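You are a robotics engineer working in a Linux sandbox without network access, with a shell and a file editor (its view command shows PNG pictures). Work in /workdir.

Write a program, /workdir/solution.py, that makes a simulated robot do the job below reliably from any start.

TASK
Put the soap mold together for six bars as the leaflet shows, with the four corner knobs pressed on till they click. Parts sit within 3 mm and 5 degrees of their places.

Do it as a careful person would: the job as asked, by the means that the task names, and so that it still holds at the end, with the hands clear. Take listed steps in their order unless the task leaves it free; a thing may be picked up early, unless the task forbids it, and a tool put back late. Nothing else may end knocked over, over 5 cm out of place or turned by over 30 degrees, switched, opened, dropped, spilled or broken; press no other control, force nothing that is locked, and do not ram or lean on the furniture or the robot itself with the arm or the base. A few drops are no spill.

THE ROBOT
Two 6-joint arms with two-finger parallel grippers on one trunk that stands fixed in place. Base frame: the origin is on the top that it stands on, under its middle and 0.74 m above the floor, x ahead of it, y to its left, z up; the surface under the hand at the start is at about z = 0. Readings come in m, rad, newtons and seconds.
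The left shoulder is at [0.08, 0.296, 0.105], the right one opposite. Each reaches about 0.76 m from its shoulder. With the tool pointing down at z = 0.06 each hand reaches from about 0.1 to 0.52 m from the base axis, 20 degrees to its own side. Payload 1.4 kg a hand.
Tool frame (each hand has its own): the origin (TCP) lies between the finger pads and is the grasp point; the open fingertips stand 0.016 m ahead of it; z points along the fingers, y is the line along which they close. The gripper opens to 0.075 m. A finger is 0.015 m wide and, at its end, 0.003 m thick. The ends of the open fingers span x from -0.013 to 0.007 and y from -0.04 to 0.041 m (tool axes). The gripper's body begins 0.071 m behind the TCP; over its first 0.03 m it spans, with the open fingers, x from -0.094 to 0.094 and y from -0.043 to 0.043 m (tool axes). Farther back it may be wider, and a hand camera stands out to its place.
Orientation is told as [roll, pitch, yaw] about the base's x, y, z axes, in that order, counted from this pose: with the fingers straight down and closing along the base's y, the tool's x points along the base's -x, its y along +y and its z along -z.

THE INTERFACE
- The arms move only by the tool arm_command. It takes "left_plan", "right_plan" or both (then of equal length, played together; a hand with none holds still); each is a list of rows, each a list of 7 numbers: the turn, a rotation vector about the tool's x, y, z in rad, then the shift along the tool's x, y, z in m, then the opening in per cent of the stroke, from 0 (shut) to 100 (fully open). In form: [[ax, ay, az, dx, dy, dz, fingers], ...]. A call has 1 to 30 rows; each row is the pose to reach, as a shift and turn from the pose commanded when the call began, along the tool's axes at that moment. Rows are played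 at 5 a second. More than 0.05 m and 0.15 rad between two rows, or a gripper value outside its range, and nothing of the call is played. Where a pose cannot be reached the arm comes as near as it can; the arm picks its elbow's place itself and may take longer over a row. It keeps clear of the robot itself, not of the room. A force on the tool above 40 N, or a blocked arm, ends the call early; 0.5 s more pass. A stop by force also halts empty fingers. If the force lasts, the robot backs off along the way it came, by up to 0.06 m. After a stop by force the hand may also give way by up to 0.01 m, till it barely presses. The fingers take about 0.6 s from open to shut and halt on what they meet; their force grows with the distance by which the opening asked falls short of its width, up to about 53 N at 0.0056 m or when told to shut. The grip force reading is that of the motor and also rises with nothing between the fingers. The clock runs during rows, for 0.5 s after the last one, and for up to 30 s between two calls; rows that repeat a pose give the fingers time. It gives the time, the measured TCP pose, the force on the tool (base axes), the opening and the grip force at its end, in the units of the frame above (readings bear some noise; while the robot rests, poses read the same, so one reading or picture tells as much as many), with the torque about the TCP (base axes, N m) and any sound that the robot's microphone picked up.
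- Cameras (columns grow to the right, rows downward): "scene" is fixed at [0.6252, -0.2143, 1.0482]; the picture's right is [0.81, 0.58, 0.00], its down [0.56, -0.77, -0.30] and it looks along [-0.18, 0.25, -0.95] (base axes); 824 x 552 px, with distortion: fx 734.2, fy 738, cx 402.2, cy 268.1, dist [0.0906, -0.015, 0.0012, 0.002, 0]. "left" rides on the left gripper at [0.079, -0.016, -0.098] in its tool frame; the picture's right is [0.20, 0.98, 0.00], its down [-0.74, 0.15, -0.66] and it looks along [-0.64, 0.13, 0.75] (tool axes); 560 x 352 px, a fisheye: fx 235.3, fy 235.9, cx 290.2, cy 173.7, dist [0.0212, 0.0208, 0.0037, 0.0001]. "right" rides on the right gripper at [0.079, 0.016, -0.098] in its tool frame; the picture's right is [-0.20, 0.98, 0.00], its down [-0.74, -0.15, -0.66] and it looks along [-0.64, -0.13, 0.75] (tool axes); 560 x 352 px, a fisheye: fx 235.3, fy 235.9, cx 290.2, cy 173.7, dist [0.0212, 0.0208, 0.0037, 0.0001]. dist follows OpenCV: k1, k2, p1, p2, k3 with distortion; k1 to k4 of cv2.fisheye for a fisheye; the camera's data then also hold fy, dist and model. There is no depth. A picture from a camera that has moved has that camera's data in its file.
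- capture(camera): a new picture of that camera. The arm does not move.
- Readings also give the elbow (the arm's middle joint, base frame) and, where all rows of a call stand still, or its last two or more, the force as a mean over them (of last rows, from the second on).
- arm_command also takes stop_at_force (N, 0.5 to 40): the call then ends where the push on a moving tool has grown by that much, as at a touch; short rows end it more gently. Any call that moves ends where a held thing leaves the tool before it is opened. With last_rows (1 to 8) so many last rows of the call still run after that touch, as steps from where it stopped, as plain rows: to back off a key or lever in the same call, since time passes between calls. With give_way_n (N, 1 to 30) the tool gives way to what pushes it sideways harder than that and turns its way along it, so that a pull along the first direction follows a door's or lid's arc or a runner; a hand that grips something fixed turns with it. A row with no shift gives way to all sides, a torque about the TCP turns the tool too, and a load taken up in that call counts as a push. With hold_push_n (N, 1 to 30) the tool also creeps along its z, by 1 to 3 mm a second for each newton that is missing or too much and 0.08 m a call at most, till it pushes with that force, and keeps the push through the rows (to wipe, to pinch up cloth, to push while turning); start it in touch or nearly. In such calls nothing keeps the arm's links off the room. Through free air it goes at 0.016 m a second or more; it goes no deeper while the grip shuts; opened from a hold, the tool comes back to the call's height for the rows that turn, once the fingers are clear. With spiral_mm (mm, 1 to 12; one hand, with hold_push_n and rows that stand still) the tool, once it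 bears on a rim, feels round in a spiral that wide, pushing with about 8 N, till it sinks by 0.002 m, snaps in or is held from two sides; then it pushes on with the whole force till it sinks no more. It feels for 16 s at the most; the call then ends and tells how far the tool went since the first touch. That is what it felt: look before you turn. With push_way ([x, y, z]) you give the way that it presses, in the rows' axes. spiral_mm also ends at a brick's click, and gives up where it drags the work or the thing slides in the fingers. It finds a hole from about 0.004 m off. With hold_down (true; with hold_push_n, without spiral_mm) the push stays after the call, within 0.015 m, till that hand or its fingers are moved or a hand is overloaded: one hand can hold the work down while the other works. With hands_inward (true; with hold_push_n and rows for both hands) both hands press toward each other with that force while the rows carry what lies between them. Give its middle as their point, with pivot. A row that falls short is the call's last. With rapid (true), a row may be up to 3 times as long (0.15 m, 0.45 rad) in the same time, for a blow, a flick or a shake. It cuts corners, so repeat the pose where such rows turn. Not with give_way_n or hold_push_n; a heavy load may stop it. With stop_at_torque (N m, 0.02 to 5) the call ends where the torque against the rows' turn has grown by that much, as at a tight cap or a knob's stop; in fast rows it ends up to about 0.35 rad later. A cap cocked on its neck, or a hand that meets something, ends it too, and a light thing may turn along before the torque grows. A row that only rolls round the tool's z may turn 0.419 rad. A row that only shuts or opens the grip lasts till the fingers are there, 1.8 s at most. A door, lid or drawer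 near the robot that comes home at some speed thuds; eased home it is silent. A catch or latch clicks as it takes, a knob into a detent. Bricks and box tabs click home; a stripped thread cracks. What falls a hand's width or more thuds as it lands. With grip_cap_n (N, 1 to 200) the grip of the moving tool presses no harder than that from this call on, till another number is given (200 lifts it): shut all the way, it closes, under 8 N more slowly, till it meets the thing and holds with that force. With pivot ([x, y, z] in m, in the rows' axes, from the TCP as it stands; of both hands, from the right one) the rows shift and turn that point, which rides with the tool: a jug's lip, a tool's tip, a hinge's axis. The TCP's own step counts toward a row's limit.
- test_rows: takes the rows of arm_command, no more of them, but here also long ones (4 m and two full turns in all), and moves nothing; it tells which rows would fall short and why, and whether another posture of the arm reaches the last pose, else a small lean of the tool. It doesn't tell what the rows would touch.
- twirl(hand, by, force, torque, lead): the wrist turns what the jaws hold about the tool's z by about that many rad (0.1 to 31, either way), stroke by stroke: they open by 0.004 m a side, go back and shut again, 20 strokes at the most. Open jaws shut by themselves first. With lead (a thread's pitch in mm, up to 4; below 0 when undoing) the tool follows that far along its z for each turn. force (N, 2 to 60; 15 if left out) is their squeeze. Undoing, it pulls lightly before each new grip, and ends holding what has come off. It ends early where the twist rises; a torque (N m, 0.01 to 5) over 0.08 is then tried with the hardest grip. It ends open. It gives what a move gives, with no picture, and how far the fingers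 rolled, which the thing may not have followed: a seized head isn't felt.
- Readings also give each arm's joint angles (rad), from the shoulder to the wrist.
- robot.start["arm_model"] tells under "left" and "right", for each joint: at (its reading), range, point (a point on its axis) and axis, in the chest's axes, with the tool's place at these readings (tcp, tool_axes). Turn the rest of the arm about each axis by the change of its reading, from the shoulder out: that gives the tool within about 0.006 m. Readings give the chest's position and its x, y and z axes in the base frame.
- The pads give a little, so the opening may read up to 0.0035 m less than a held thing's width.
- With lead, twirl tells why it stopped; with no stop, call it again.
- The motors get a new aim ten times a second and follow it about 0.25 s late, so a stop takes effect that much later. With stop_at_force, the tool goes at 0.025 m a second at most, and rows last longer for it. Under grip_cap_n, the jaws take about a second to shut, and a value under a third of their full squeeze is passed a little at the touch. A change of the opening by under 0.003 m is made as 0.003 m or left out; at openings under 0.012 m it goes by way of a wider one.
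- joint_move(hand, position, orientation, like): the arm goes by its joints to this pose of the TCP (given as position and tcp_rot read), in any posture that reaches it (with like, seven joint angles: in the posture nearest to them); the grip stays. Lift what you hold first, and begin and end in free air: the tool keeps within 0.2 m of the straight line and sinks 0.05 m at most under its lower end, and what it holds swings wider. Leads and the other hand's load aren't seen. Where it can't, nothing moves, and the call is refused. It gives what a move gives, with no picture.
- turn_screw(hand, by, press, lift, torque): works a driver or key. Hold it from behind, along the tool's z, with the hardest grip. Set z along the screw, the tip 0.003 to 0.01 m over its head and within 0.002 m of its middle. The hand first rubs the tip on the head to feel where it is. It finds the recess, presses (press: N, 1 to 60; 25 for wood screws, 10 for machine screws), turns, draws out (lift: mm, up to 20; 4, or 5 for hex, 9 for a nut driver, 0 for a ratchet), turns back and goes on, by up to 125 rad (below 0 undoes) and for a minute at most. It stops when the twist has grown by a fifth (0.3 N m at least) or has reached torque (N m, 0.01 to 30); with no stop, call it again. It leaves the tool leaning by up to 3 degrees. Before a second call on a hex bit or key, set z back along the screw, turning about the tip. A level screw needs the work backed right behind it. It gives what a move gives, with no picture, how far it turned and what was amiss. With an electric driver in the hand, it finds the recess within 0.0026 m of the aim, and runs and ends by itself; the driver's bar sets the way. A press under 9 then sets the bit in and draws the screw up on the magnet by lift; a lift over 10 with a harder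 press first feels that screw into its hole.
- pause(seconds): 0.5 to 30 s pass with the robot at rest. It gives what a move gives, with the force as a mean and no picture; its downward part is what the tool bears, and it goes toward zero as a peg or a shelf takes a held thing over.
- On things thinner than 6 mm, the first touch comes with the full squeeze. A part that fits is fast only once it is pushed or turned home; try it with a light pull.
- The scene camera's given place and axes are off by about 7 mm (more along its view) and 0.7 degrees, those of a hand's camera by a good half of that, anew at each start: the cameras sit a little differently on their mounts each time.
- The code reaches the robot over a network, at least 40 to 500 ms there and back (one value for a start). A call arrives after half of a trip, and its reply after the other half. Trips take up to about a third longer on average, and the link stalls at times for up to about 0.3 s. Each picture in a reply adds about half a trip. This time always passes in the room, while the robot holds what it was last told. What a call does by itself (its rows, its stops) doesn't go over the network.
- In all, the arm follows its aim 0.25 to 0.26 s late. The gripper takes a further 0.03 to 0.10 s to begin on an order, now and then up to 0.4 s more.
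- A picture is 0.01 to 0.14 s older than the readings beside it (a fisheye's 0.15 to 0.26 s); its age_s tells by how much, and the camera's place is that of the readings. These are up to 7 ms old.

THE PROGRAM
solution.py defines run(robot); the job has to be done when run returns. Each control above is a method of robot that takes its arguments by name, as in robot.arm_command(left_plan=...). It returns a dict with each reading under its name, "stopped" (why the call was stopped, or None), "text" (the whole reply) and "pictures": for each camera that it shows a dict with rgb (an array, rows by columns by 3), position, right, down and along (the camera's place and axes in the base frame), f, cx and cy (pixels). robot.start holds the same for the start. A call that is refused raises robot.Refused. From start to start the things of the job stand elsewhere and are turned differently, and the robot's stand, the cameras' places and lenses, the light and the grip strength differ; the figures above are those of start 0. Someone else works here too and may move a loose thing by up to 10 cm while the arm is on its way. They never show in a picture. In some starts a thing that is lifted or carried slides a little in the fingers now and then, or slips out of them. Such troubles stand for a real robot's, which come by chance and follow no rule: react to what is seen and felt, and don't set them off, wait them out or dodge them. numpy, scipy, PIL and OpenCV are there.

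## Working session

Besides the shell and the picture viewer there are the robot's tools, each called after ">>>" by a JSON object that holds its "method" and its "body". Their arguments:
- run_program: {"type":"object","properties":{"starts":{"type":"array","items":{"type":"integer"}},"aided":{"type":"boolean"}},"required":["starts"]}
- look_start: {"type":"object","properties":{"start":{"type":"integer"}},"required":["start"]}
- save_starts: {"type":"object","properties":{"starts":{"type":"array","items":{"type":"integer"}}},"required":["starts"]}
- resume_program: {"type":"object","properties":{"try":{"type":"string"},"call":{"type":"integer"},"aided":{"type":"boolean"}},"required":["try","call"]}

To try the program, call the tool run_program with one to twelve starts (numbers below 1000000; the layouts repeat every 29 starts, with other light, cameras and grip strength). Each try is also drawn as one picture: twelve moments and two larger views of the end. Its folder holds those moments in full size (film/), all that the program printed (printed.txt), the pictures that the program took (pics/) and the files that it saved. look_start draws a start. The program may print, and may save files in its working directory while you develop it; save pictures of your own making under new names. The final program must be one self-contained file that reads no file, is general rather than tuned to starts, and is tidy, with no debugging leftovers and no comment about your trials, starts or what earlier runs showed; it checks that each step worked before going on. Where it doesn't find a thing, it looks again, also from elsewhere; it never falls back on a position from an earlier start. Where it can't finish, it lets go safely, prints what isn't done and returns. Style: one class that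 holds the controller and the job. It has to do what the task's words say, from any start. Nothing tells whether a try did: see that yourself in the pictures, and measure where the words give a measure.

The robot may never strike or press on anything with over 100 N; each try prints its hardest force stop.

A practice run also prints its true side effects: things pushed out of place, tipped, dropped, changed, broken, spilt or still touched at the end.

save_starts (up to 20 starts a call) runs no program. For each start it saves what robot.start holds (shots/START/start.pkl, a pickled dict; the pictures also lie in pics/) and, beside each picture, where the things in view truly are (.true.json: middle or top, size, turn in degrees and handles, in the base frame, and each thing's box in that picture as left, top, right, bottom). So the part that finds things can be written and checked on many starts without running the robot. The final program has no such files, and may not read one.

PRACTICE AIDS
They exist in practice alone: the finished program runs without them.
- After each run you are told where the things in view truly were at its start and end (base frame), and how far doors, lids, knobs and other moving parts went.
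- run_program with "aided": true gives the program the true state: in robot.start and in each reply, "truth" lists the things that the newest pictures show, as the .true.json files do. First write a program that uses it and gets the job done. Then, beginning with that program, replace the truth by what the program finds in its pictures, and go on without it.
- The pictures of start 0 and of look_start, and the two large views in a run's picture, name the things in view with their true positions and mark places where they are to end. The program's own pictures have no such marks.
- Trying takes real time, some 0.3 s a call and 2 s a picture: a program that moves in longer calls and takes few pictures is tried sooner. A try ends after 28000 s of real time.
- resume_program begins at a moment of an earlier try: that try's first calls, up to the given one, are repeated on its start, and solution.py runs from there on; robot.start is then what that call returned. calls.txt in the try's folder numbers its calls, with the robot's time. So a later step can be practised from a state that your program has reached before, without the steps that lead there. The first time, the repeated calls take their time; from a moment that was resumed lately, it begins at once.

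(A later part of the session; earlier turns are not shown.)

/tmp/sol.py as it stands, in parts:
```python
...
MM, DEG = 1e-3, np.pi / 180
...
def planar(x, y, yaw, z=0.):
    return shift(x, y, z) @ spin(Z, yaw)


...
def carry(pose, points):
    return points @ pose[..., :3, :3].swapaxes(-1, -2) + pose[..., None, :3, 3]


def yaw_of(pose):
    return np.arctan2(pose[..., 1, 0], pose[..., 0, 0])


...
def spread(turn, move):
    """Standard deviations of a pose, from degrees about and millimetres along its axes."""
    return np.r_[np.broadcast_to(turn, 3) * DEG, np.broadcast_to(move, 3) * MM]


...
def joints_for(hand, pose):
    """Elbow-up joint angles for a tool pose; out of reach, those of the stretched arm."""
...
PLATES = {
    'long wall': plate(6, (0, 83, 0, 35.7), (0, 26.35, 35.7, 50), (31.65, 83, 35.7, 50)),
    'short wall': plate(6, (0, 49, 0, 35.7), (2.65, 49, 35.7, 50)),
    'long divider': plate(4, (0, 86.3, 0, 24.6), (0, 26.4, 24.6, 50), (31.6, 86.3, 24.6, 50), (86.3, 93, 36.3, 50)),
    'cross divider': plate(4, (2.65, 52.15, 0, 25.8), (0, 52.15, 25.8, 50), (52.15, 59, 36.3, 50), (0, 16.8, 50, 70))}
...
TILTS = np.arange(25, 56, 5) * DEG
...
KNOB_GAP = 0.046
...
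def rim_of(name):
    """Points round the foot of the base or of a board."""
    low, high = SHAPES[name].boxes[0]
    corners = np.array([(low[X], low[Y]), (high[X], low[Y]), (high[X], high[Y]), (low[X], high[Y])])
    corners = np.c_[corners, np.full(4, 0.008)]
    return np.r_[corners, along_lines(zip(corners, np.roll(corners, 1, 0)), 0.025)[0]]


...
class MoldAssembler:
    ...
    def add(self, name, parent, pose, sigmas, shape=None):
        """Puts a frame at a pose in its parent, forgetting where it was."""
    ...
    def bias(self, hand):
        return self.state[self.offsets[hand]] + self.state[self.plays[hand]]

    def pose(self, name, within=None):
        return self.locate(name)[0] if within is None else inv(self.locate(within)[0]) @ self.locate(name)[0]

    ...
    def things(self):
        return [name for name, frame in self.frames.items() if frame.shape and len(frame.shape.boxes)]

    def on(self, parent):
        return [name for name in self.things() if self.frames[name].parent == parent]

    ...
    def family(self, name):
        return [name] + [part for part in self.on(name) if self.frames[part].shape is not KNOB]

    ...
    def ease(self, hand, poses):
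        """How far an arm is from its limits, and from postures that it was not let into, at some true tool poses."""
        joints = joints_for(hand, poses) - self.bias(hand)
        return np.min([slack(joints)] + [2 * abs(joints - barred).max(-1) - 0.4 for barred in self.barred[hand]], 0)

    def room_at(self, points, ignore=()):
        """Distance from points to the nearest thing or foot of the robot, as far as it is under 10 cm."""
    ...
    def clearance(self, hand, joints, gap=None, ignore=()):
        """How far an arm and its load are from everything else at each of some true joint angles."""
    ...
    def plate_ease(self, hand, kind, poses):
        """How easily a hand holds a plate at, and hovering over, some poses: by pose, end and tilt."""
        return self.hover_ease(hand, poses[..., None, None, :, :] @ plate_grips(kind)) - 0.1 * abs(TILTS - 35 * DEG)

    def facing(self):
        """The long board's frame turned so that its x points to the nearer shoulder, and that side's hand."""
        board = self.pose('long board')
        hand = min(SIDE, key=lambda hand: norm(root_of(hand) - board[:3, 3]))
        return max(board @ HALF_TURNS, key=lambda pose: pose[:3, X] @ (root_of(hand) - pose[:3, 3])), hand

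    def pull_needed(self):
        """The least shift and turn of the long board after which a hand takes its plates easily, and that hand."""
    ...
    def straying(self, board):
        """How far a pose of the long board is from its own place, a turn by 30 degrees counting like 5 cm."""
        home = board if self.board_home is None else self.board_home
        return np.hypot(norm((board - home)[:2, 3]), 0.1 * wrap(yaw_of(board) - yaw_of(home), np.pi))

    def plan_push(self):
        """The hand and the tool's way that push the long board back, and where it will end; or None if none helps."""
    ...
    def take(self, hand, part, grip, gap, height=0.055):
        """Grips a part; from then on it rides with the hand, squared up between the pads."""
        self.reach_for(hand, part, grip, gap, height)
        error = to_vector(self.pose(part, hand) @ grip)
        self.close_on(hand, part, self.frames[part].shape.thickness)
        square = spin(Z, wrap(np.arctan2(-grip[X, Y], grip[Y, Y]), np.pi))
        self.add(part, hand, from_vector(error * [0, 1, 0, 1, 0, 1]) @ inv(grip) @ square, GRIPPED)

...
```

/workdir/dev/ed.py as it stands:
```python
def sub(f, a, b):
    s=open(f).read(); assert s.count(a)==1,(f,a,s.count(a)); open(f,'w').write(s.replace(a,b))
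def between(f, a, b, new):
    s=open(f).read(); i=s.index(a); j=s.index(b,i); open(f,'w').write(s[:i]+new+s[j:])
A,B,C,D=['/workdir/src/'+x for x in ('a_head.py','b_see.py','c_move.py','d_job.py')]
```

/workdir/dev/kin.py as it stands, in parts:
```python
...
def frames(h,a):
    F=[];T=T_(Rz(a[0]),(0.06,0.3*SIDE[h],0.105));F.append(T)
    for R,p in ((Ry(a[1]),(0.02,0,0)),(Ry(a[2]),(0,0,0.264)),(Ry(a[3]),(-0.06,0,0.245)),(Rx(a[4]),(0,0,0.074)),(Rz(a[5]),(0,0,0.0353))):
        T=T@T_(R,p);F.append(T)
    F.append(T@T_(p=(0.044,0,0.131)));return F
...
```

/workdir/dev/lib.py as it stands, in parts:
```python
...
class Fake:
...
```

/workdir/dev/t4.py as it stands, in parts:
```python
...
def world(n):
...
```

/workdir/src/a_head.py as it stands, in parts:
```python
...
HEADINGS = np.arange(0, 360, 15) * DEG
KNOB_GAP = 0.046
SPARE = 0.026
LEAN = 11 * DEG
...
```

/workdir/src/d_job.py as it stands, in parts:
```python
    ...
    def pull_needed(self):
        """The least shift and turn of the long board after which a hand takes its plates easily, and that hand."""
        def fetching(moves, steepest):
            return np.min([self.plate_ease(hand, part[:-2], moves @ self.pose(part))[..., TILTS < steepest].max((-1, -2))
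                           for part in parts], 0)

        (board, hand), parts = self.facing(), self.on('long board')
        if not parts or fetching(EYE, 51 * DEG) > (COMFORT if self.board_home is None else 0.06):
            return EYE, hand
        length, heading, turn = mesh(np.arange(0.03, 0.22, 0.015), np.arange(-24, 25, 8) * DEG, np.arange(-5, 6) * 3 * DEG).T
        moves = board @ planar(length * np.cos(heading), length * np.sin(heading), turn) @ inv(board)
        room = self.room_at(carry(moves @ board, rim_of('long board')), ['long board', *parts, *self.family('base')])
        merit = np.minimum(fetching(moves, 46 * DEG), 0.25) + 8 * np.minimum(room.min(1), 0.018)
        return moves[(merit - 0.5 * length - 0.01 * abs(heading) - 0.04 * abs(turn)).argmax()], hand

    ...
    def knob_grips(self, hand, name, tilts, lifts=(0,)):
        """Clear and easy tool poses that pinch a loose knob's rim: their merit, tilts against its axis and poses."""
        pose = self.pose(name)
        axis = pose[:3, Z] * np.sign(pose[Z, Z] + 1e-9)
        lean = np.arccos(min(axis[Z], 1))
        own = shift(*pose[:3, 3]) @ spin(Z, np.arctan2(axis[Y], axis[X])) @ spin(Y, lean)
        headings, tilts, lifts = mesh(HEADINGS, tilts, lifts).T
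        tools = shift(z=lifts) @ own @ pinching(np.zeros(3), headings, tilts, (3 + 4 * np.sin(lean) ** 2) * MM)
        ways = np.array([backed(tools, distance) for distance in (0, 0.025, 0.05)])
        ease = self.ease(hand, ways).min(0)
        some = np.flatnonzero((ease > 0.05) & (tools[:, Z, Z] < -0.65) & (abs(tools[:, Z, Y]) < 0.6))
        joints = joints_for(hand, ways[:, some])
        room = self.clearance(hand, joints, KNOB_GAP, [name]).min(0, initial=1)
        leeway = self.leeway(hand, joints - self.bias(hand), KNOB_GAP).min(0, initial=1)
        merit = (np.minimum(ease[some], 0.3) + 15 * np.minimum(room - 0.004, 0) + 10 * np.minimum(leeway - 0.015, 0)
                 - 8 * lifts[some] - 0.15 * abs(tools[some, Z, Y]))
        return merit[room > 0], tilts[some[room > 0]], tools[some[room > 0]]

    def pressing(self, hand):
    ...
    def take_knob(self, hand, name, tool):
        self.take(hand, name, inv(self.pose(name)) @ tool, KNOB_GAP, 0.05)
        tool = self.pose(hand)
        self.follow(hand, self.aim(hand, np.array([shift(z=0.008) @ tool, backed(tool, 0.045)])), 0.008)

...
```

```bash
cd /workdir/dev; cat t4.py; cat t9.py; cat t8.py
```

```text
from lib import *
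def world(n):
    r=Fake(n);m=MoldAssembler(r);pic=m.snap('scene');f=f'/tmp/world{n}.pkl'
    if os.path.exists(f):
        m.state,m.cov,fr=pickle.load(open(f,'rb'))
        for k,(slot,parent,rest) in fr.items(): m.frames[k]=Data(slot=slot,parent=parent,rest=rest,shape=SHAPES.get(k) or PLATES.get(k[:-2]))
    else:
        for name in ('long board','short board','base'): m.find(pic,name)
        lf=[x for x in r.true if 'leaflet' in x['name']]
        m.add('leaflet',None,planar(*lf[0]['centre'][:2],lf[0].get('yaw',0)*DEG) if lf else planar(0.64,0.22,-90*DEG),spread(0,0),SHAPES['leaflet'])
        pickle.dump((m.state,m.cov,{k:(v.slot,v.parent,v.rest) for k,v in m.frames.items()}),open(f,'wb'))
    sb=min([x for x in r.true if x['name']=='parts board'],key=lambda x:norm(m.pose('short board')[:2,3]-x['centre'][:2]))
    off=np.r_[m.pose('short board')[:2,3]-sb['centre'][:2],0]
    m.spot_knobs(pic)
    for h in SIDE: m.joints[h]=m.homes[h]=np.array([m.joints[h][0],-0.55,1.4,1.35,0,0])
    return r,m,pic,off
if __name__=='__main__':
  import resource
  for n in map(int,sys.argv[1:]):
    r,m,pic,off=world(n);t=time.time();pull,h=m.pull_needed();o=f"{n} pull {(pull@m.pose('long board')-m.pose('long board'))[:2,3]} {yaw_of(pull)/DEG:.0f} "
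    f=lambda T:f'({T[0,3]:.2f},{T[1,3]:.2f},{wrap(yaw_of(T),np.pi)/DEG:.0f})'
    for c in range(5):
        b=m.pose('base')[None];w=m.workability(b,pull)[0];room=m.fetch_room(b,pull)[0];o+=f'{f(b[0])} w{w:.2f} r{room*1000:.0f} '
        if m.base_is_handy(pull): break
        try: hand,grip,width,way,end=m.plan_tow(pull)
        except RuntimeError as e: o+=str(e);break
        o+=f'[{hand[0]} t{np.arcsin(-grip[2,0])/DEG:.0f}] {m.base_room(way).min()*1000:.0f} ';m.add('base',None,end,spread(0,0));m.tows+=1
    print(o,f'{time.time()-t:.1f}s',resource.getrusage(0).ru_maxrss//1024,flush=True)
from t4 import *
for n in map(int,sys.argv[1:]):
    r,m,pic,off=world(n)
    for k in m.things():
        if k[:-2] in PLATES: m.frames[k].shape=None
    for h in SIDE: m.joints[h]=m.homes[h]
    K=[x for x in r.true if 'knob' in x['name']]
    m.add('short board',None,shift(*-off)@m.pose('short board'),spread(0,0))
    if m.pose('base')[0,3]>0.44 and m.pose('short board')[1,3]<0.3: m.add('base',None,planar(0.43,-0.17,-60*DEG),spread(0,0))
    for name,x in zip(KNOBS,K):
        c=np.array(x['centre'])
        m.add(name,None,shift(*c),spread(0,0),KNOB)
        rests=[p for p,s in m.knob_rests(c) if abs(np.arccos(p[2,2])/DEG-x['tilt'])<15 and abs(p[2,3]-c[2])<0.004]
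        m.add(name,None,rests[0],spread(0,0))
    for name,x in zip(KNOBS,K):
        if norm(np.array(x['centre'][:2])-[0.06,0.3])>0.16 and x['centre'][0]>0.11: continue
        o=f"{n} {x['centre']} t{x['tilt']}"
        for hand in SIDE:
            t=time.time()
            me,ti,to=m.knob_grips(hand,name,ANY_TILTS,(0,3*MM,6*MM))
            if not len(me): o+=f' | {hand} none';continue
            i=me.argmax();j=joints_for(hand,to[i])
            o+=f' | {hand} n{len(me)} m{me[i]:.2f} z{to[i][:3,2].round(2)} roll{np.arcsin(to[i][2,1])/DEG:.0f} lee {m.leeway(hand,j,KNOB_GAP)/MM:.0f} ease {m.ease(hand,to[i]):.2f}'
        print(o,flush=True)
# coverage of knob places: can a flat knob be looked at and taken?
from t4 import *
n=int(sys.argv[1]);r,m,pic,off=world(n)
for k in m.things():
    if k[:-2] in PLATES or k in KNOBS: m.frames[k].shape=None
if m.pose('base')[0,3]>0.44 and m.pose('short board')[1,3]<0.3: m.add('base',None,planar(0.43,-0.17,-60*DEG),spread(0,0))
xs,ys=(np.arange(0.46,-0.03,-0.03),np.arange(0.34,-0.12,-0.03)) if n not in(2,22,25) else (np.arange(0.62,0.15,-0.03),np.arange(0.7,0.25,-0.03))
print('     ',' '.join(f'{y:5.2f}' for y in ys))
name='knob 0'
for x in xs:
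    o=f'{x:5.2f} '
    for y in ys:
        m.frames[name].shape=None
        z=0.01*(distance_to(SHAPES['short board'].boxes[:1],carry(inv(m.pose('short board')),np.array([[x,y,0.005]])))[0]<0)
        if m.room_at(np.array([x,y,z+0.016])[None])[0]<0.0145: o+='      ';continue
        m.add(name,None,shift(x,y,z+0.0085),spread(0,0),KNOB)
        merit,hand,tool=m.plan_knob(name);c=hand and hand[0].upper()
        if not hand:
            try: hand,tool=m.plan_relay(name);c=hand[0]
            except RuntimeError: o+='   -- ';continue
        t=time.time()
        try: w=m.route(hand,m.homes[hand],joints_for(hand,backed(tool,0.05)));c+=f"{min(time.time()-t,9):.0f}"
        except RuntimeError: c+='!'
        o+=f'   {c} '
    print(o,flush=True)
```

```bash
cd /workdir/dev; export OMP_NUM_THREADS=1 OPENBLAS_NUM_THREADS=1; python3 - <<'EOF'
from ed import *
sub(D,"- 0.5 * length - 0.01 * abs(heading) - 0.04 * abs(turn)).argmax()], hand","- 0.5 * length - KH * abs(heading - turn / 4) - 0.04 * abs(turn)).argmax()], hand")
EOF
cat > t10.py <<'EOF'
from t4 import *
import lib
for n in [0,1,3,4,5,6,7,8,9,10,11,12,13,14,15,16,17,18,19,20,21,23,24,26,27,28]:
    o=f'{n:2d} '
    for kh in (0.01,0.1,0.25):
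        r,m,pic,off=world(n)
        lib.KH=kh
        pull,hand=m.pull_needed();B,_=m.facing();v=inv(B)@pull@B
        parts=m.on('long board')
        f=min(m.plate_ease(hand,p[:-2],pull@m.pose(p))[...,TILTS<46*DEG].max() for p in parts)
        m.board_home=m.pose('long board');m.add('long board',None,pull@m.board_home,spread(0,0))
        room=m.room_at(carry(m.pose('long board'),rim_of('long board')),['long board',*parts,*m.family('base')]).min()
        for k in m.things():
            if k[:-2] in PLATES: m.frames[k].shape=None
        m.add('base',None,planar(0.43,-0.17,-60*DEG),spread(0,0))
        p=m.plan_push()
        o+=f'| L{norm(v[:2,3])*1000:.0f} h{np.arctan2(v[1,3],v[0,3])/DEG:3.0f} t{yaw_of(v)/DEG:3.0f} e{f:.2f} r{room*1000:3.0f} s{m.straying(p[2])*1000 if p else -1:3.0f} '
    print(o,flush=True)
EOF
python3 t10.py
```

```text
 0 | L150 h -0 t -6 e0.26 r 26 s  1 | L150 h -0 t -6 e0.26 r 26 s  1 | L150 h -0 t -6 e0.26 r 26 s  1 
 1 | L135 h -0 t -6 e0.26 r 19 s  1 | L135 h -0 t -6 e0.26 r 19 s  1 | L150 h -0 t  0 e0.25 r 29 s  0 
 3 | L135 h-16 t-15 e0.26 r 30 s 22 | L150 h -8 t-15 e0.26 r 50 s 10 | L150 h -8 t-15 e0.26 r 50 s 10 
 4 | L150 h  0 t -6 e0.28 r 19 s  1 | L150 h  0 t -6 e0.28 r 19 s  1 | L165 h  0 t -0 e0.26 r 27 s  0 
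 5 | L120 h -0 t-12 e0.25 r 22 s  4 | L120 h -0 t-12 e0.25 r 22 s  4 | L150 h  0 t -3 e0.26 r 38 s  3 
 6 | L150 h  8 t -3 e0.29 r 24 s 13 | L150 h  8 t -3 e0.29 r 24 s 13 | L150 h -0 t  3 e0.27 r 14 s  3 
 7 | L135 h -0 t -9 e0.27 r 21 s  2 | L135 h -0 t -9 e0.27 r 21 s  2 | L150 h -0 t -3 e0.25 r 31 s  3 
 8 | L120 h -8 t-12 e0.26 r 24 s 10 | L120 h  0 t-15 e0.25 r 36 s  5 | L150 h  0 t -6 e0.27 r 52 s  1 
 9 | L135 h  8 t -6 e0.27 r 23 s 13 | L135 h  0 t -0 e0.25 r 16 s  0 | L135 h  0 t -0 e0.25 r 16 s  0 
10 | L135 h -0 t -6 e0.28 r 21 s  1 | L135 h -0 t -6 e0.28 r 21 s  1 | L150 h -0 t -0 e0.27 r 31 s  0 
11 | L105 h  8 t -3 e0.25 r 18 s 11 | L105 h  8 t -3 e0.25 r 18 s 11 | L135 h  0 t  9 e0.29 r 18 s  2 
12 | L150 h  0 t -9 e0.26 r 23 s  2 | L150 h  0 t -9 e0.26 r 23 s  2 | L180 h -0 t  0 e0.25 r 21 s  0 
13 | L120 h-16 t -9 e0.26 r 24 s 21 | L120 h -8 t-12 e0.26 r 34 s 10 | L135 h  0 t-12 e0.25 r 53 s  4 
14 | L120 h  8 t -3 e0.25 r 23 s 12 | L120 h  8 t -3 e0.25 r 23 s 12 | L135 h  0 t  3 e0.29 r 17 s  2 
15 | L105 h -0 t -3 e0.25 r 18 s  2 | L105 h -0 t -3 e0.25 r 18 s  2 | L120 h  0 t  0 e0.28 r 22 s  0 
16 | L135 h  0 t  0 e0.27 r 22 s  0 | L135 h  0 t  0 e0.27 r 22 s  0 | L135 h  0 t  0 e0.27 r 22 s  0 
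17 | L120 h  8 t  0 e0.27 r 23 s 11 | L120 h  8 t  0 e0.27 r 23 s 11 | L120 h  8 t  0 e0.27 r 23 s 11 
18 | L150 h  8 t -9 e0.28 r 23 s 15 | L165 h  0 t  3 e0.25 r 21 s  3 | L165 h  0 t  3 e0.25 r 21 s  3 
19 | L180 h -0 t -3 e0.28 r 20 s  3 | L180 h -0 t -3 e0.28 r 20 s  3 | L180 h -0 t -3 e0.28 r 20 s  3 
20 | L165 h  8 t  0 e0.27 r 27 s 13 | L165 h  8 t  0 e0.27 r 27 s 13 | L165 h  8 t  0 e0.27 r 27 s 13 
21 | L150 h  8 t -0 e0.30 r 19 s 12 | L150 h  8 t -0 e0.30 r 19 s 12 | L150 h  8 t  3 e0.26 r 24 s 12 
23 | L135 h -8 t-12 e0.29 r 21 s 10 | L135 h  0 t-15 e0.27 r 35 s  5 | L150 h -0 t -9 e0.25 r 47 s  2 
24 | L150 h -0 t -6 e0.25 r 21 s  1 | L150 h -0 t -6 e0.25 r 21 s  1 | L150 h -0 t -6 e0.25 r 21 s  1 
26 | L150 h  8 t  0 e0.28 r 23 s 12 | L150 h  8 t  0 e0.28 r 23 s 12 | L150 h  8 t  0 e0.28 r 23 s 12 
27 | L120 h -0 t -9 e0.27 r 20 s  2 | L120 h -0 t -9 e0.27 r 20 s  2 | L135 h -0 t -3 e0.25 r 27 s  2 
28 | L150 h-16 t-15 e0.27 r 22 s 23 | L165 h -8 t-15 e0.26 r 44 s 10 | L165 h -8 t-15 e0.26 r 44 s 10 
```

```bash
cd /workdir/dev; export OMP_NUM_THREADS=1 OPENBLAS_NUM_THREADS=1; sed -i 's/- KH \* abs(heading/- 0.25 * abs(heading/' ../src/d_job.py; time python3 t8.py 10; grep -n "knob" ../runs/021_start10/log.txt | tail -30 | cut -c1-200
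```

```text
       0.34  0.31  0.28  0.25  0.22  0.19  0.16  0.13  0.10  0.07  0.04  0.01 -0.02 -0.05 -0.08 -0.11
 0.46                            L0    L0    L0    L0    L0    R0    R0    R0    R0                   
 0.43                            L0    L0    L0    L0    R0    R0    R0    R0    R0                   
 0.40                            L0    L0    L0    R0    R0    R0    R0    R0    R0                   
 0.37                            L0    L0    R0    R0    R0    R0    R0    R0    R0    R0             
 0.34                                                                                  R0             
 0.31                                              R0          R0    R0    R0    R0    R0    R0       
 0.28                                  R0    R0    R0    R0    R0    R0    R0    R0    R0    R0    R0 
 0.25                                              R0          R0    R0    R0    R0    R0    R0    R0 
 0.22                                              R0          R0    R0    R0    R0    R0    R0    R0 
 0.19                                              R0          R0    R0    R0    R0    R0    R0    R0 
 0.16    --    --    --    r0                      R0          R0    R0    R0    R0    R0    R0    R0 
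 0.13    --    --    --    --          R0          R0          R0    R0    R0    R0    R0    R0    R0 
 0.10                                                                                  R0    R0    R0 
 0.07                            --    --    R0    R0    R0    R0    L0    L0    R0    R0    R0    R0 
 0.04                            --    --    l0    R0    R0    L1                            R0    R0 
 0.01                      --    --    l1    R0    R0    R1    l2                            r0    R0 
-0.02    --    --    --    l3    l1    l1    L2    L1    L2    l2                            R0    R0 
367:> put_on #411 t=774 ['right', 'knob 3']
368:  #413 t=778 right camera: knob_3=0.85/111
370:  #416 t=781 right camera: knob_3=0.84/111
376:  #427 t=796 right camera: knob_3=0.91/135 base=0.82/149 long_wall_0=0.85/131 long_divider_2=0.92/114 short_wall_0=0.87/52 cross_divider_2=0.93/78 cross_divider_3=0.91/78
377:   end knob 3 [ 0.3 -0.2 -0.  -0.4  0.2  0.5]
383:   at base [ 0.458 -0.159] 112 | long board [0.778 0.086] -4 | short board [0.224 0.098] 1 knobs 1
384:> fit_knob #429 t=802 []
385:> inspect #429 t=802 ['knob 0']
388:  #432 t=812 right camera: knob_0=0.40/85
389:!! mishap the knob 0 is not where it was expected
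390:  File "solution.py", line 1950, in g    name = self.next_knob()
398:   at base [ 0.459 -0.159] 112 | long board [0.778 0.086] -4 | short board [0.224 0.098] 1 knobs 1
399:> fit_knob #440 t=827 []
400:> inspect #440 t=827 ['knob 0']
410:   at base [ 0.459 -0.159] 112 | long board [0.778 0.086] -4 | short board [0.224 0.098] 1 knobs 1
411:> fit_knob #449 t=844 []
412:> inspect #449 t=844 ['knob 0']
427:   at base [ 0.459 -0.159] 112 | long board [0.778 0.086] -4 | short board [0.224 0.098] 1 knobs 1
428:> fit_knob #463 t=863 []
429:> inspect #463 t=863 ['knob 0']
440:   at base [ 0.459 -0.159] 112 | long board [0.778 0.086] -4 | short board [0.224 0.098] 1 knobs 1
441:> fit_knob #472 t=880 []
442:> inspect #472 t=880 ['knob 0']
443:!! mishap the knob 0 is not where it was expected
444:  File "solution.py", line 1950, in g    name = self.next_knob()
450:    self.fit_knob()
454:  File "solution.py", line 1720, in fit_knob
455:    name = self.next_knob()
456:  File "solution.py", line 1701, in next_knob
458:RuntimeError: the knob 0 is not where it was expected
real	0m40.792s
user	0m38.861s
sys	0m1.123s
```

```bash
cd /workdir/runs/021_start10; ls | tail -40 | tr '\n' ' '; tail -3 truth.txt | cut -c1-1500
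```

```text
state_295.pkl state_303.pkl state_305.pkl state_307.pkl state_309.pkl state_315.pkl state_318.pkl state_330.pkl state_332.pkl state_334.pkl state_336.pkl state_338.pkl state_340.pkl state_352.pkl state_354.pkl state_356.pkl state_358.pkl state_364.pkl state_367.pkl state_378.pkl state_380.pkl state_383.pkl state_386.pkl state_388.pkl state_390.pkl state_401.pkl state_403.pkl state_405.pkl state_407.pkl state_413.pkl state_416.pkl state_427.pkl state_429.pkl state_432.pkl state_440.pkl state_449.pkl state_463.pkl state_472.pkl trace.txt truth.txt 474 scene soap mold base [0.457, -0.164, 0.042] 111.0 0 | long mold wall [0.509, -0.144, 0.047] -69.0 0 | short mold wall [0.424, -0.08, 0.047] 21.0 0 | cross divider [0.446, -0.137, 0.057] 21.0 0 | long mold wall [0.404, -0.184, 0.047] -69.0 0 | short mold wall [0.489, -0.248, 0.047] 21.0 0 | cross divider [0.467, -0.191, 0.057] 22.0 0 | long divider [0.457, -0.164, 0.047] -69.0 0 | corner knob [0.437, -0.268, 0.081] 133.0 0 | corner knob [0.476, -0.06, 0.081] 43.0 0 | corner knob [0.142, 0.313, 0.009] 99.0 0 | corner knob [0.372, -0.101, 0.081] 52.0 0 | soap mold leaflet [0.395, 0.349, 0.133] -1.0 0 | parts board [0.226, 0.095, 0.012] 0.0 0
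475 left soap mold base [0.457, -0.164, 0.042] 111.0 0 | long mold wall [0.509, -0.144, 0.047] -69.0 0 | short mold wall [0.424, -0.08, 0.047] 21.0 0 | cross divider [0.446, -0.137, 0.057] 21.0 0 | long mold wall [0.404, -0.184, 0.047] -69.0 0 | short mold wall [0.489, -0.248, 0.047] 21.0 0 | cross divider [0.467, -0.191, 0.057] 22.0 0 | long divider [0.457, -0.164, 0.047] -69.0 0 | corner knob [0.437, -0.268, 0.081] 133.0 0 | corner knob [0.476, -0.06, 0.081] 43.0 0 | corner knob [0.142, 0.313, 0.009] 99.0 0 | corner knob [0.372, -0.101, 0.081] 52.0 0 | soap mold leaflet [0.395, 0.349, 0.133] -1.0 0 | parts board [0.226, 0.095, 0.012] 0.0 0
476 right soap mold base [0.457, -0.164, 0.042] 111.0 0 | long mold wall [0.509, -0.144, 0.047] -69.0 0 | short mold wall [0.424, -0.08, 0.047] 21.0 0 | cross divider [0.446, -0.137, 0.057] 21.0 0 | long mold wall [0.404, -0.184, 0.047] -69.0 0 | short mold wall [0.489, -0.248, 0.047] 21.0 0 | cross divider [0.467, -0.191, 0.057] 22.0 0 | long divider [0.457, -0.164, 0.047] -69.0 0 | corner knob [0.437, -0.268, 0.081] 133.0 0 | corner knob [0.476, -0.06, 0.081] 43.0 0 | corner knob [0.142, 0.313, 0.009] 99.0 0 | corner knob [0.372, -0.101, 0.081] 52.0 0 | soap mold leaflet [0.395, 0.349, 0.133] -1.0 0 | parts board [0.226, 0.095, 0.012] 0.0 0
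```

```bash
cd /workdir/runs/021_start10; ls m*.jpg; grep -n -m3 "scene" truth.txt | grep -o "corner knob [^|]*"; awk '$2=="scene"' truth.txt | awk '{n=$1; s=""; k=split($0,a,"|"); for(i=1;i<=k;i++) if(a[i]~/knob/) s=s a[i]; if(s!=p) print n, s; p=s}' | sed 's/corner knob//g' | cut -c1-200 | head -30; sed -n 384,400p log.txt | cut -c1-220
```

```text
m433_scene.jpg
m434_right.jpg
m442_scene.jpg
m443_left.jpg
m451_scene.jpg
m452_left.jpg
m456_scene.jpg
m457_left.jpg
m465_scene.jpg
m466_left.jpg
m473_scene.jpg
corner knob [0.101, 0.002, 0.014] 13.0 29 
corner knob [0.35, 0.184, 0.014] 43.0 28 
corner knob [0.137, 0.22, 0.015] 87.0 36 
corner knob [0.331, -0.011, 0.019] 58.0 0 
corner knob [0.101, 0.002, 0.014] 13.0 29 
corner knob [0.35, 0.184, 0.014] 43.0 28 
corner knob [0.137, 0.22, 0.015] 87.0 36 
corner knob [0.331, -0.011, 0.019] 58.0 0 
corner knob [0.101, 0.002, 0.014] 13.0 29 
corner knob [0.35, 0.184, 0.014] 43.0 28 
corner knob [0.137, 0.22, 0.015] 87.0 36 
corner knob [0.331, -0.011, 0.019] 58.0 0 
7   [0.101, 0.002, 0.014] 13.0 29   [0.35, 0.184, 0.014] 43.0 28   [0.137, 0.22, 0.015] 87.0 36   [0.331, -0.011, 0.019] 58.0 0 
191   [0.1, 0.002, 0.014] 13.0 29   [0.35, 0.184, 0.014] 43.0 28   [0.137, 0.22, 0.015] 87.0 36   [0.331, -0.011, 0.019] 58.0 0 
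263   [0.1, 0.002, 0.015] 13.0 30   [0.35, 0.184, 0.014] 43.0 26   [0.136, 0.22, 0.015] 86.0 35   [0.33, -0.011, 0.019] 58.0 0 
332   [0.1, 0.002, 0.015] 13.0 30   [0.35, 0.184, 0.014] 43.0 26   [0.136, 0.22, 0.015] 86.0 35   [0.372, -0.101, 0.081] 52.0 0 
352   [0.225, 0.033, 0.019] -169.0 0   [0.35, 0.184, 0.014] 43.0 26   [0.136, 0.22, 0.015] 86.0 35   [0.372, -0.101, 0.081] 52.0 0 
380   [0.437, -0.268, 0.081] 133.0 0   [0.35, 0.184, 0.014] 43.0 26   [0.136, 0.22, 0.015] 86.0 35   [0.372, -0.101, 0.081] 52.0 0 
401   [0.437, -0.268, 0.081] 133.0 0   [0.258, 0.073, 0.019] 72.0 0   [0.137, 0.223, 0.015] 87.0 32   [0.372, -0.101, 0.081] 52.0 0 
429   [0.437, -0.268, 0.081] 133.0 0   [0.476, -0.06, 0.081] 43.0 0   [0.137, 0.223, 0.015] 87.0 32   [0.372, -0.101, 0.081] 52.0 0 
433   [0.437, -0.268, 0.081] 133.0 0   [0.476, -0.06, 0.081] 43.0 0   [0.142, 0.313, 0.009] 99.0 0   [0.372, -0.101, 0.081] 52.0 0 
> fit_knob #429 t=802 []
> inspect #429 t=802 ['knob 0']
  #432 t=812 right camera: short_board=0.67/357
     rests 0/8:-7 88/15:-5 88/15:-8 88/15:-6 88/15:-6 88/15:-8 88/15:-6 0/18:-6 88/25:-1 88/25:-3 88/25:-4 88/25:-4 88/25:0 88/25:-4 32/15:2
  #432 t=812 right camera: knob_0=0.40/85
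!! mishap the knob 0 is not where it was expected
  File "solution.py", line 1950, in g    name = self.next_knob()
> withdraw #434 t=812 ['left']
> withdraw #434 t=812 ['right']
> survey #437 t=819 []
  #440 t=827 scene: base=0.80/312 long_wall_0=0.84/94 long_wall_1=0.89/88 long_divider_2=0.93/100 short_wall_0=0.82/46 short_wall_1=0.88/58 cross_divider_2=0.92/78 cross_divider_3=0.94/75
  #440 t=827 scene: long_board=0.79/389
  #440 t=827 scene: short_board=0.81/430
  #440 t=827 scene: leaflet=0.94/160
   at base [ 0.459 -0.159] 112 | long board [0.778 0.086] -4 | short board [0.224 0.098] 1 knobs 1
> fit_knob #440 t=827 []
> inspect #440 t=827 ['knob 0']
```

View /workdir/runs/021_start10/o432.jpg

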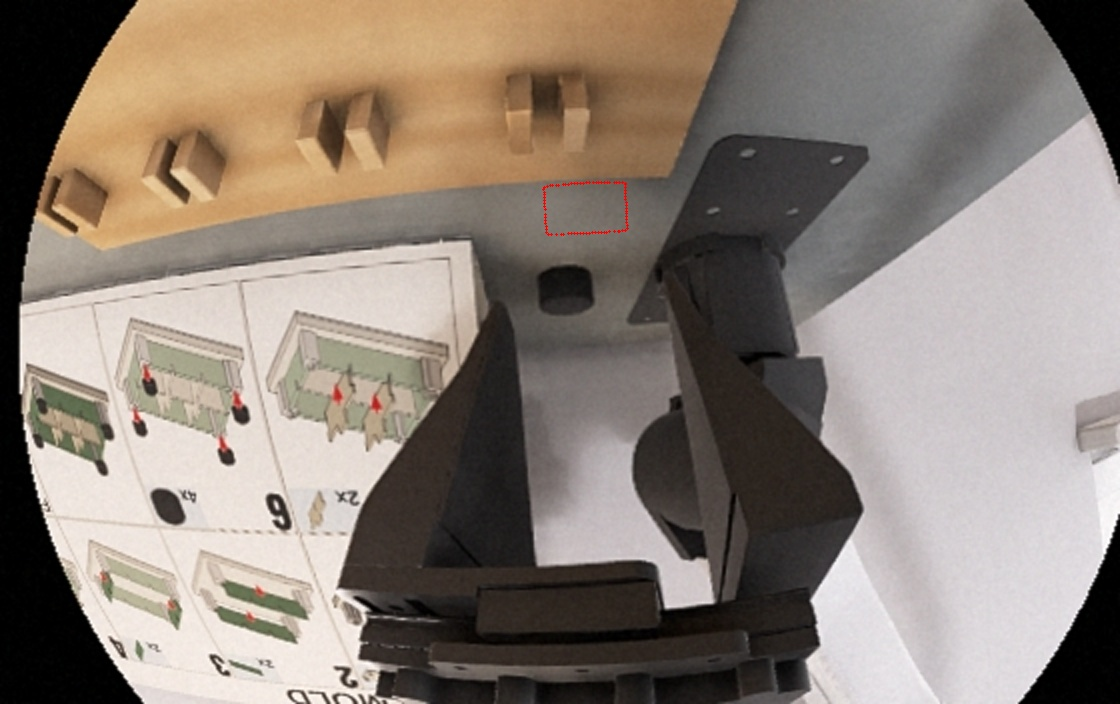

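```bash
cd /workdir/runs/021_start7; grep -n -E "knob plan|#[0-9]+ arm|!!|reach miss" log.txt | tail -22 | cut -c1-330; ls m*.jpg; cat /workdir/dev/ex7.py 2>/dev/null | head -60; ls /workdir/dev
```

```text
270:   knob plan knob 3 0.25 right [0.361 0.005 0.009] [0. 0. 1.]
274:     reach miss [-0.3  0.4  1.2]
283:   #323 arm_command None ['heard: snap']
299:   knob plan knob 1 0.25 right [0.226 0.029 0.019] [-0.001  0.     1.   ]
303:     reach miss [-0.5 -0.3 -1.1]
311:   #353 arm_command None ['heard: snap']
327:   knob plan knob 0 0.21 right [0.113 0.069 0.019] [-0.001  0.001  1.   ]
331:     reach miss [ 0.6 -0.2  1. ]
340:   #383 arm_command None ['heard: snap']
355:   knob plan knob 2 0 None [0.129 0.219 0.015] [0.054 0.422 0.905]
360:   #401 arm_command None ["right hand out of reach, approached as far as the arm can: row 1 (row 1: the arm would meet the robot's body; short by 0.003 m and 0.0 rad)"]
361:!! mishap the right arm was stopped: it cannot go there
365:   #406 arm_command stopped in row 2 (right hand): the arm was blocked (hand on the robot's body); the commanded pose is now the measured one []
366:!! mishap the right arm was stopped: stopped in row 2 (right hand): the arm was blocked (hand on the robot's body); the commanded pose is now the measured one
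370:   #411 arm_command None ["right hand out of reach, approached as far as the arm can: row 1 (row 1: the arm would meet the robot's body; short by 0.009 m and 0.0 rad)"]
371:!! mishap the right arm was stopped: it cannot go there
375:   #416 arm_command None ["right hand out of reach, approached as far as the arm can: row 1 (row 1: the arm would meet the robot's body; short by 0.011 m and 0.0 rad)"]
376:!! mishap the right arm was stopped: it cannot go there
380:   #421 arm_command None ["right hand out of reach, approached as far as the arm can: row 1 (row 1: the arm would meet the robot's body; short by 0.011 m and 0.0 rad)"]
381:!! mishap the right arm was stopped: it cannot go there
385:   #426 arm_command None ["right hand out of reach, approached as far as the arm can: row 1 (row 1: the arm would meet the robot's body; short by 0.01 m and 0.0 rad)"]
386:!! mishap the right arm was stopped: it cannot go there
m402_scene.jpg
m403_right.jpg
m407_scene.jpg
m408_right.jpg
m412_scene.jpg
m413_right.jpg
m417_scene.jpg
m418_right.jpg
m422_scene.jpg
m423_right.jpg
m427_scene.jpg
m428_right.jpg
def run(robot):
    import json
    m = MoldAssembler(robot)
    m.prepare()
    m.survey()
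    out = []
    rnd = np.random.default_rng(2)
    for hand, start in (('right', shift(0.22, 0.1, 0.15) @ pointing(1.2, 0.4)), ('left', shift(0.27, 0.17, 0.15) @ pointing(-0.5, 0.))):
        m.opening[hand] = 100 * KNOB_GAP / OPEN
        m.travel(hand, start)
        n = 0
        while n < 700:
            a, r = rnd.uniform(-2.0, 0.6), rnd.uniform(0.07, 0.17)
            p = np.array([0.06 + r * np.cos(a), 0.3 + r * np.sin(a), rnd.choice([0.014, 0.014, 0.04, 0.07])])
            tool = shift(*p) @ spin(Z, rnd.uniform(-np.pi, np.pi)) @ spin(X, rnd.uniform(-0.4, 0.4)) @ pointing(0, rnd.uniform(-50, 50) * DEG) @ shift(z=-0.013)
            j = joints_for(hand, tool)
            if slack(j) < 0.03 or not -0.06 < m.leeway(hand, j, KNOB_GAP) < 0.015: continue
            way = arm_frames(hand, np.linspace(m.joints[hand], j, 21)[1:])[:, 6]
            rows = np.c_[to_vector(inv(m.command[hand]) @ way), np.full(len(way), m.opening[hand])]
            try:
                text = robot.test_rows(**{hand + '_plan': rows.tolist()})['text']
            except robot.Refused as e:
                text = 'REFUSED ' + str(e)
            out.append((hand, m.joints[hand].tolist(), j.tolist(), m.joints[OTHER[hand]].tolist(), text))
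            n += 1
        json.dump(out, open('probe.json', 'w'))
        m.park(hand)
build.sh
cal1.py
ed.py
ex1.py
ex2.py
ex3.py
ex4.py
ex5.py
ex6.py
ex7.py
ex8.py
exk.py
exlib.py
geo1.py
geo2.py
geo3.py
geo4.py
geo5.py
hook.py
k1.py
kin.py
leaf.png
lib.py
m.png
m0.png
m1.png
m12.png
m16.png
m2.png
m4.png
m8.png
med_left.png
med_right.png
mont.py
p1.py
p2.py
p3.py
p4.py
p5.py
p6.py
plposes.pkl
poses.pkl
r1.py
r10.py
r11.py
r2.py
r3.py
r4.py
r5.py
r6.py
r7.py
r8.py
r9.py
s1.py
sumry.sh
t1.py
t10.py
t2.py
t3.py
t4.py
t5.py
t6.py
t7.py
t8.py
t9.py
truth_table.txt
vis0.py
x.py
```

```bash
cd /workdir/dev; export OMP_NUM_THREADS=1 OPENBLAS_NUM_THREADS=1; cat > t11.py <<'EOF'
from t4 import *
import matplotlib
EOF
python3 -c "import matplotlib" 2>&1; cat > t11.py <<'EOF'
from t4 import *
im=np.full((900,900,3),255,np.uint8)
def P(p): return (int(450+(0.1-p[1])*2000),int(800-(p[0]-0.02)*2000))
for n in range(29):
    if n in (2,22,25): continue
    r=Fake(n)
    sb=min([x for x in r.true if x['name']=='parts board'],key=lambda x:x['centre'][0])
    T=planar(*sb['centre'][:2],sb['yaw']*DEG)
    c=carry(T,np.array([(a*.115,b*.12,0) for a,b in ((1,1),(1,-1),(-1,-1),(-1,1))]))
    cv2.polylines(im,[np.int32([P(p) for p in c])],True,(200,220,240))
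    for x in r.true:
        if 'knob' in x['name']:
            t=x['tilt'];col=(0,150,0) if t<10 else (0,0,255) if t<60 else (255,0,0)
            cv2.circle(im,P(x['centre']),5,col,-1);cv2.putText(im,str(n),P(x['centre']),0,0.4,(0,0,0))
cv2.rectangle(im,P((0.024,0.2)),P((0.096,0.4)),(0,0,0))
cv2.circle(im,P((0.06,0.227)),100,(120,120,120));cv2.circle(im,P((0.06,0.3)),136,(120,120,120))
cv2.imwrite('m.png',im)
EOF
python3 t11.py
```

```text
Traceback (most recent call last):
  File "<string>", line 1, in <module>
    import matplotlib
ModuleNotFoundError: No module named 'matplotlib'
```

View /workdir/dev/m.png

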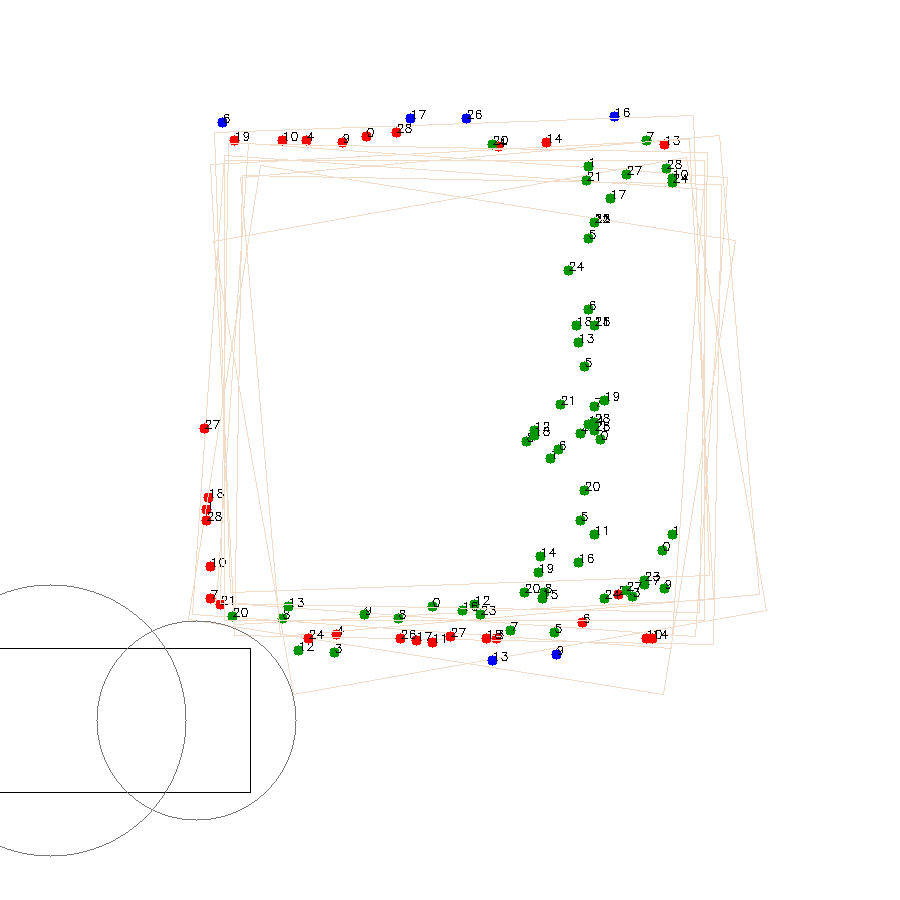

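```bash
cd /workdir/dev; python3 - <<'EOF'
from ed import *
sub(A,"KNOB_GAP = 0.046\n","KNOB_GAP, TIGHT_GAP = 0.046, 0.037\n")
sub(D,"""        room = self.clearance(hand, joints, KNOB_GAP, [name]).min(0, initial=1)
        leeway = self.leeway(hand, joints - self.bias(hand), KNOB_GAP).min(0, initial=1)
        merit = (np.minimum(ease[some], 0.3) + 15 * np.minimum(room - 0.004, 0) + 10 * np.minimum(leeway - 0.015, 0)
                 - 8 * lifts[some] - 0.15 * abs(tools[some, Z, Y]))
        return merit[room > 0], tilts[some[room > 0]], tools[some[room > 0]]
""","""        room, tight = (self.clearance(hand, joints, gap, [name]).min(0, initial=1) for gap in (KNOB_GAP, TIGHT_GAP))
        leeway = self.leeway(hand, joints - self.bias(hand), KNOB_GAP).min(0, initial=1)
        merit = (np.minimum(ease[some], 0.3) + 15 * np.minimum(room - 0.004, 0) + 10 * np.minimum(leeway - 0.015, 0)
                 - 8 * lifts[some] - 0.15 * abs(tools[some, Z, Y]))
        return merit[tight > 0], tilts[some[tight > 0]], tools[some[tight > 0]]
""")
sub(D,"""        self.take(hand, name, inv(self.pose(name)) @ tool, KNOB_GAP, 0.05)
""","""        wide, tight = (self.clearance(hand, joints_for(hand, tool), gap, [name]) for gap in (KNOB_GAP, TIGHT_GAP))
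        self.take(hand, name, inv(self.pose(name)) @ tool, TIGHT_GAP if min(tight, 0.008) > wide + 2 * MM else KNOB_GAP, 0.05)
""")
EOF
cd ../runs; for d in 01[3-9]_* 02*; do echo "$d calls=$(tail -1 $d/log.txt | awk '{print $4}') slips=$(grep -c '     slip' $d/log.txt) $(grep '     slip' $d/log.txt | sed 's/.*\] \[/[/' | tr -s ' ' | head -4| tr '\n' ' ') $(grep -c 'left the tool' $d/log.txt)"; done
```

```text
013_start0 calls=57 slips=0  0
013_start13 calls=192 slips=5  slip gain 3.9  slip gain 7.7  slip gain 5.2  slip gain 7.3  0
013_start2 calls=74 slips=2  slip gain 4.8  slip gain 4.9  0
013_start4 calls=44 slips=0  0
013_start9 calls=67 slips=0  0
014_start0 calls=133 slips=0  0
014_start13 calls=140 slips=0  0
014_start19 calls=164 slips=0  0
014_start22 calls=649 slips=5  slip gain 2.0  slip gain 3.3  slip gain 3.4  slip gain 2.1  0
014_start27 calls=126 slips=0  0
014_start3 calls=525 slips=5  slip gain 7.9  slip gain 14.6  slip gain 4.5  slip gain 2.7  0
014_start4 calls=503 slips=8  slip gain 5.9  slip gain 7.1  slip gain 4.2  slip gain 5.3  0
014_start9 calls=116 slips=0  0
015_start0 calls=in slips=0  0
016_start0 calls=46 slips=1  slip gain 2.1  0
016_start12 calls=161 slips=10  slip gain 5.0  slip gain 5.3  slip gain 3.5  slip gain 10.0  0
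016_start13 calls=77 slips=1  slip gain 6.2  0
016_start19 calls=59 slips=3  slip gain 8.2  slip gain 2.2  slip gain 3.7  0
016_start28 calls=64 slips=1  slip gain 4.1  0
016_start9 calls=78 slips=2  slip gain 2.6  slip gain 5.0  0
017_start0 calls=403 slips=7  slip gain 4.3  slip gain 2.5  slip gain 3.3  slip gain 2.2  0
017_start12 calls=304 slips=7  slip gain 5.3  slip gain 2.8  slip gain 2.1  slip gain 3.0  0
017_start13 calls=461 slips=9  slip gain 2.1  slip gain 2.6  slip gain 2.3  slip gain 2.2  0
017_start19 calls=515 slips=7  slip gain 7.0  slip gain 3.5  slip gain 3.5  slip gain 3.4  0
017_start22 calls=383 slips=4  slip gain 3.9  slip gain 3.4  slip gain 3.0  slip gain 5.4  0
017_start25 calls=250 slips=2  slip gain 2.0  slip gain 3.6  0
017_start27 calls=393 slips=4  slip gain 4.6  slip gain 2.6  slip gain 6.5  slip gain 3.2  0
017_start28 calls=604 slips=25  slip gain 2.8  slip gain 2.4  slip gain 2.8  slip gain 8.2  0
017_start3 calls=468 slips=3  slip gain 2.8  slip gain 2.5  slip gain 2.2  0
017_start9 calls=473 slips=5  slip gain 2.7  slip gain 5.5  slip gain 2.4  slip gain 3.1  0
018_start3 calls=0.44523, slips=0  0
019_start7 calls=0.012] slips=0  0
020_start22 calls=[0.438, slips=0  0
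020_start7 calls=[0.248, slips=0  0
021_start10 calls=476 slips=0  0
021_start12 calls=419 slips=1 [-0.7 -1.7 -0.1 1.5 0.2 1.5]  0
021_start20 calls=339 slips=4 [-3. 0.1 1.7 -1.2 -0.9 -2.2] [-0.3 3.9 0.3 -4.2 0.4 -4.5] [-0.2 2.3 0.4 -1.1 0.4 -3.5] [ 0.2 4.3 -0.6 -3.8 -0.8 -1.2]  0
021_start21 calls=492 slips=1 [-0.1 0.8 0.2 -0.3 -0.3 2.2]  0
021_start24 calls=459 slips=5 [-0.6 -1.2 0.6 -1.2 -0.8 -1.3] [-0.1 2.4 0.1 -1.8 0.9 -2.3] [-0.4 3.3 0.1 -2.8 0.7 -4.2] [ 0. -1.2 0.4 -2. 1.3 -3.2]  0
021_start25 calls=395 slips=0  0
021_start27 calls=62 slips=0  2
021_start28 calls=514 slips=2 [-0. 3. 0. -2.6 1. -4. ] [-0.2 5.5 0.3 -5.2 1.1 -2.1]  0
021_start3 calls=455 slips=1 [ 0.7 2. 0.1 -2.7 0.9 1.6]  0
021_start7 calls=431 slips=2 [-0.1 2.4 0.3 -1.5 0.6 -2.4] [ 0.5 -1.5 0. 1.1 0.2 2.1]  0
```

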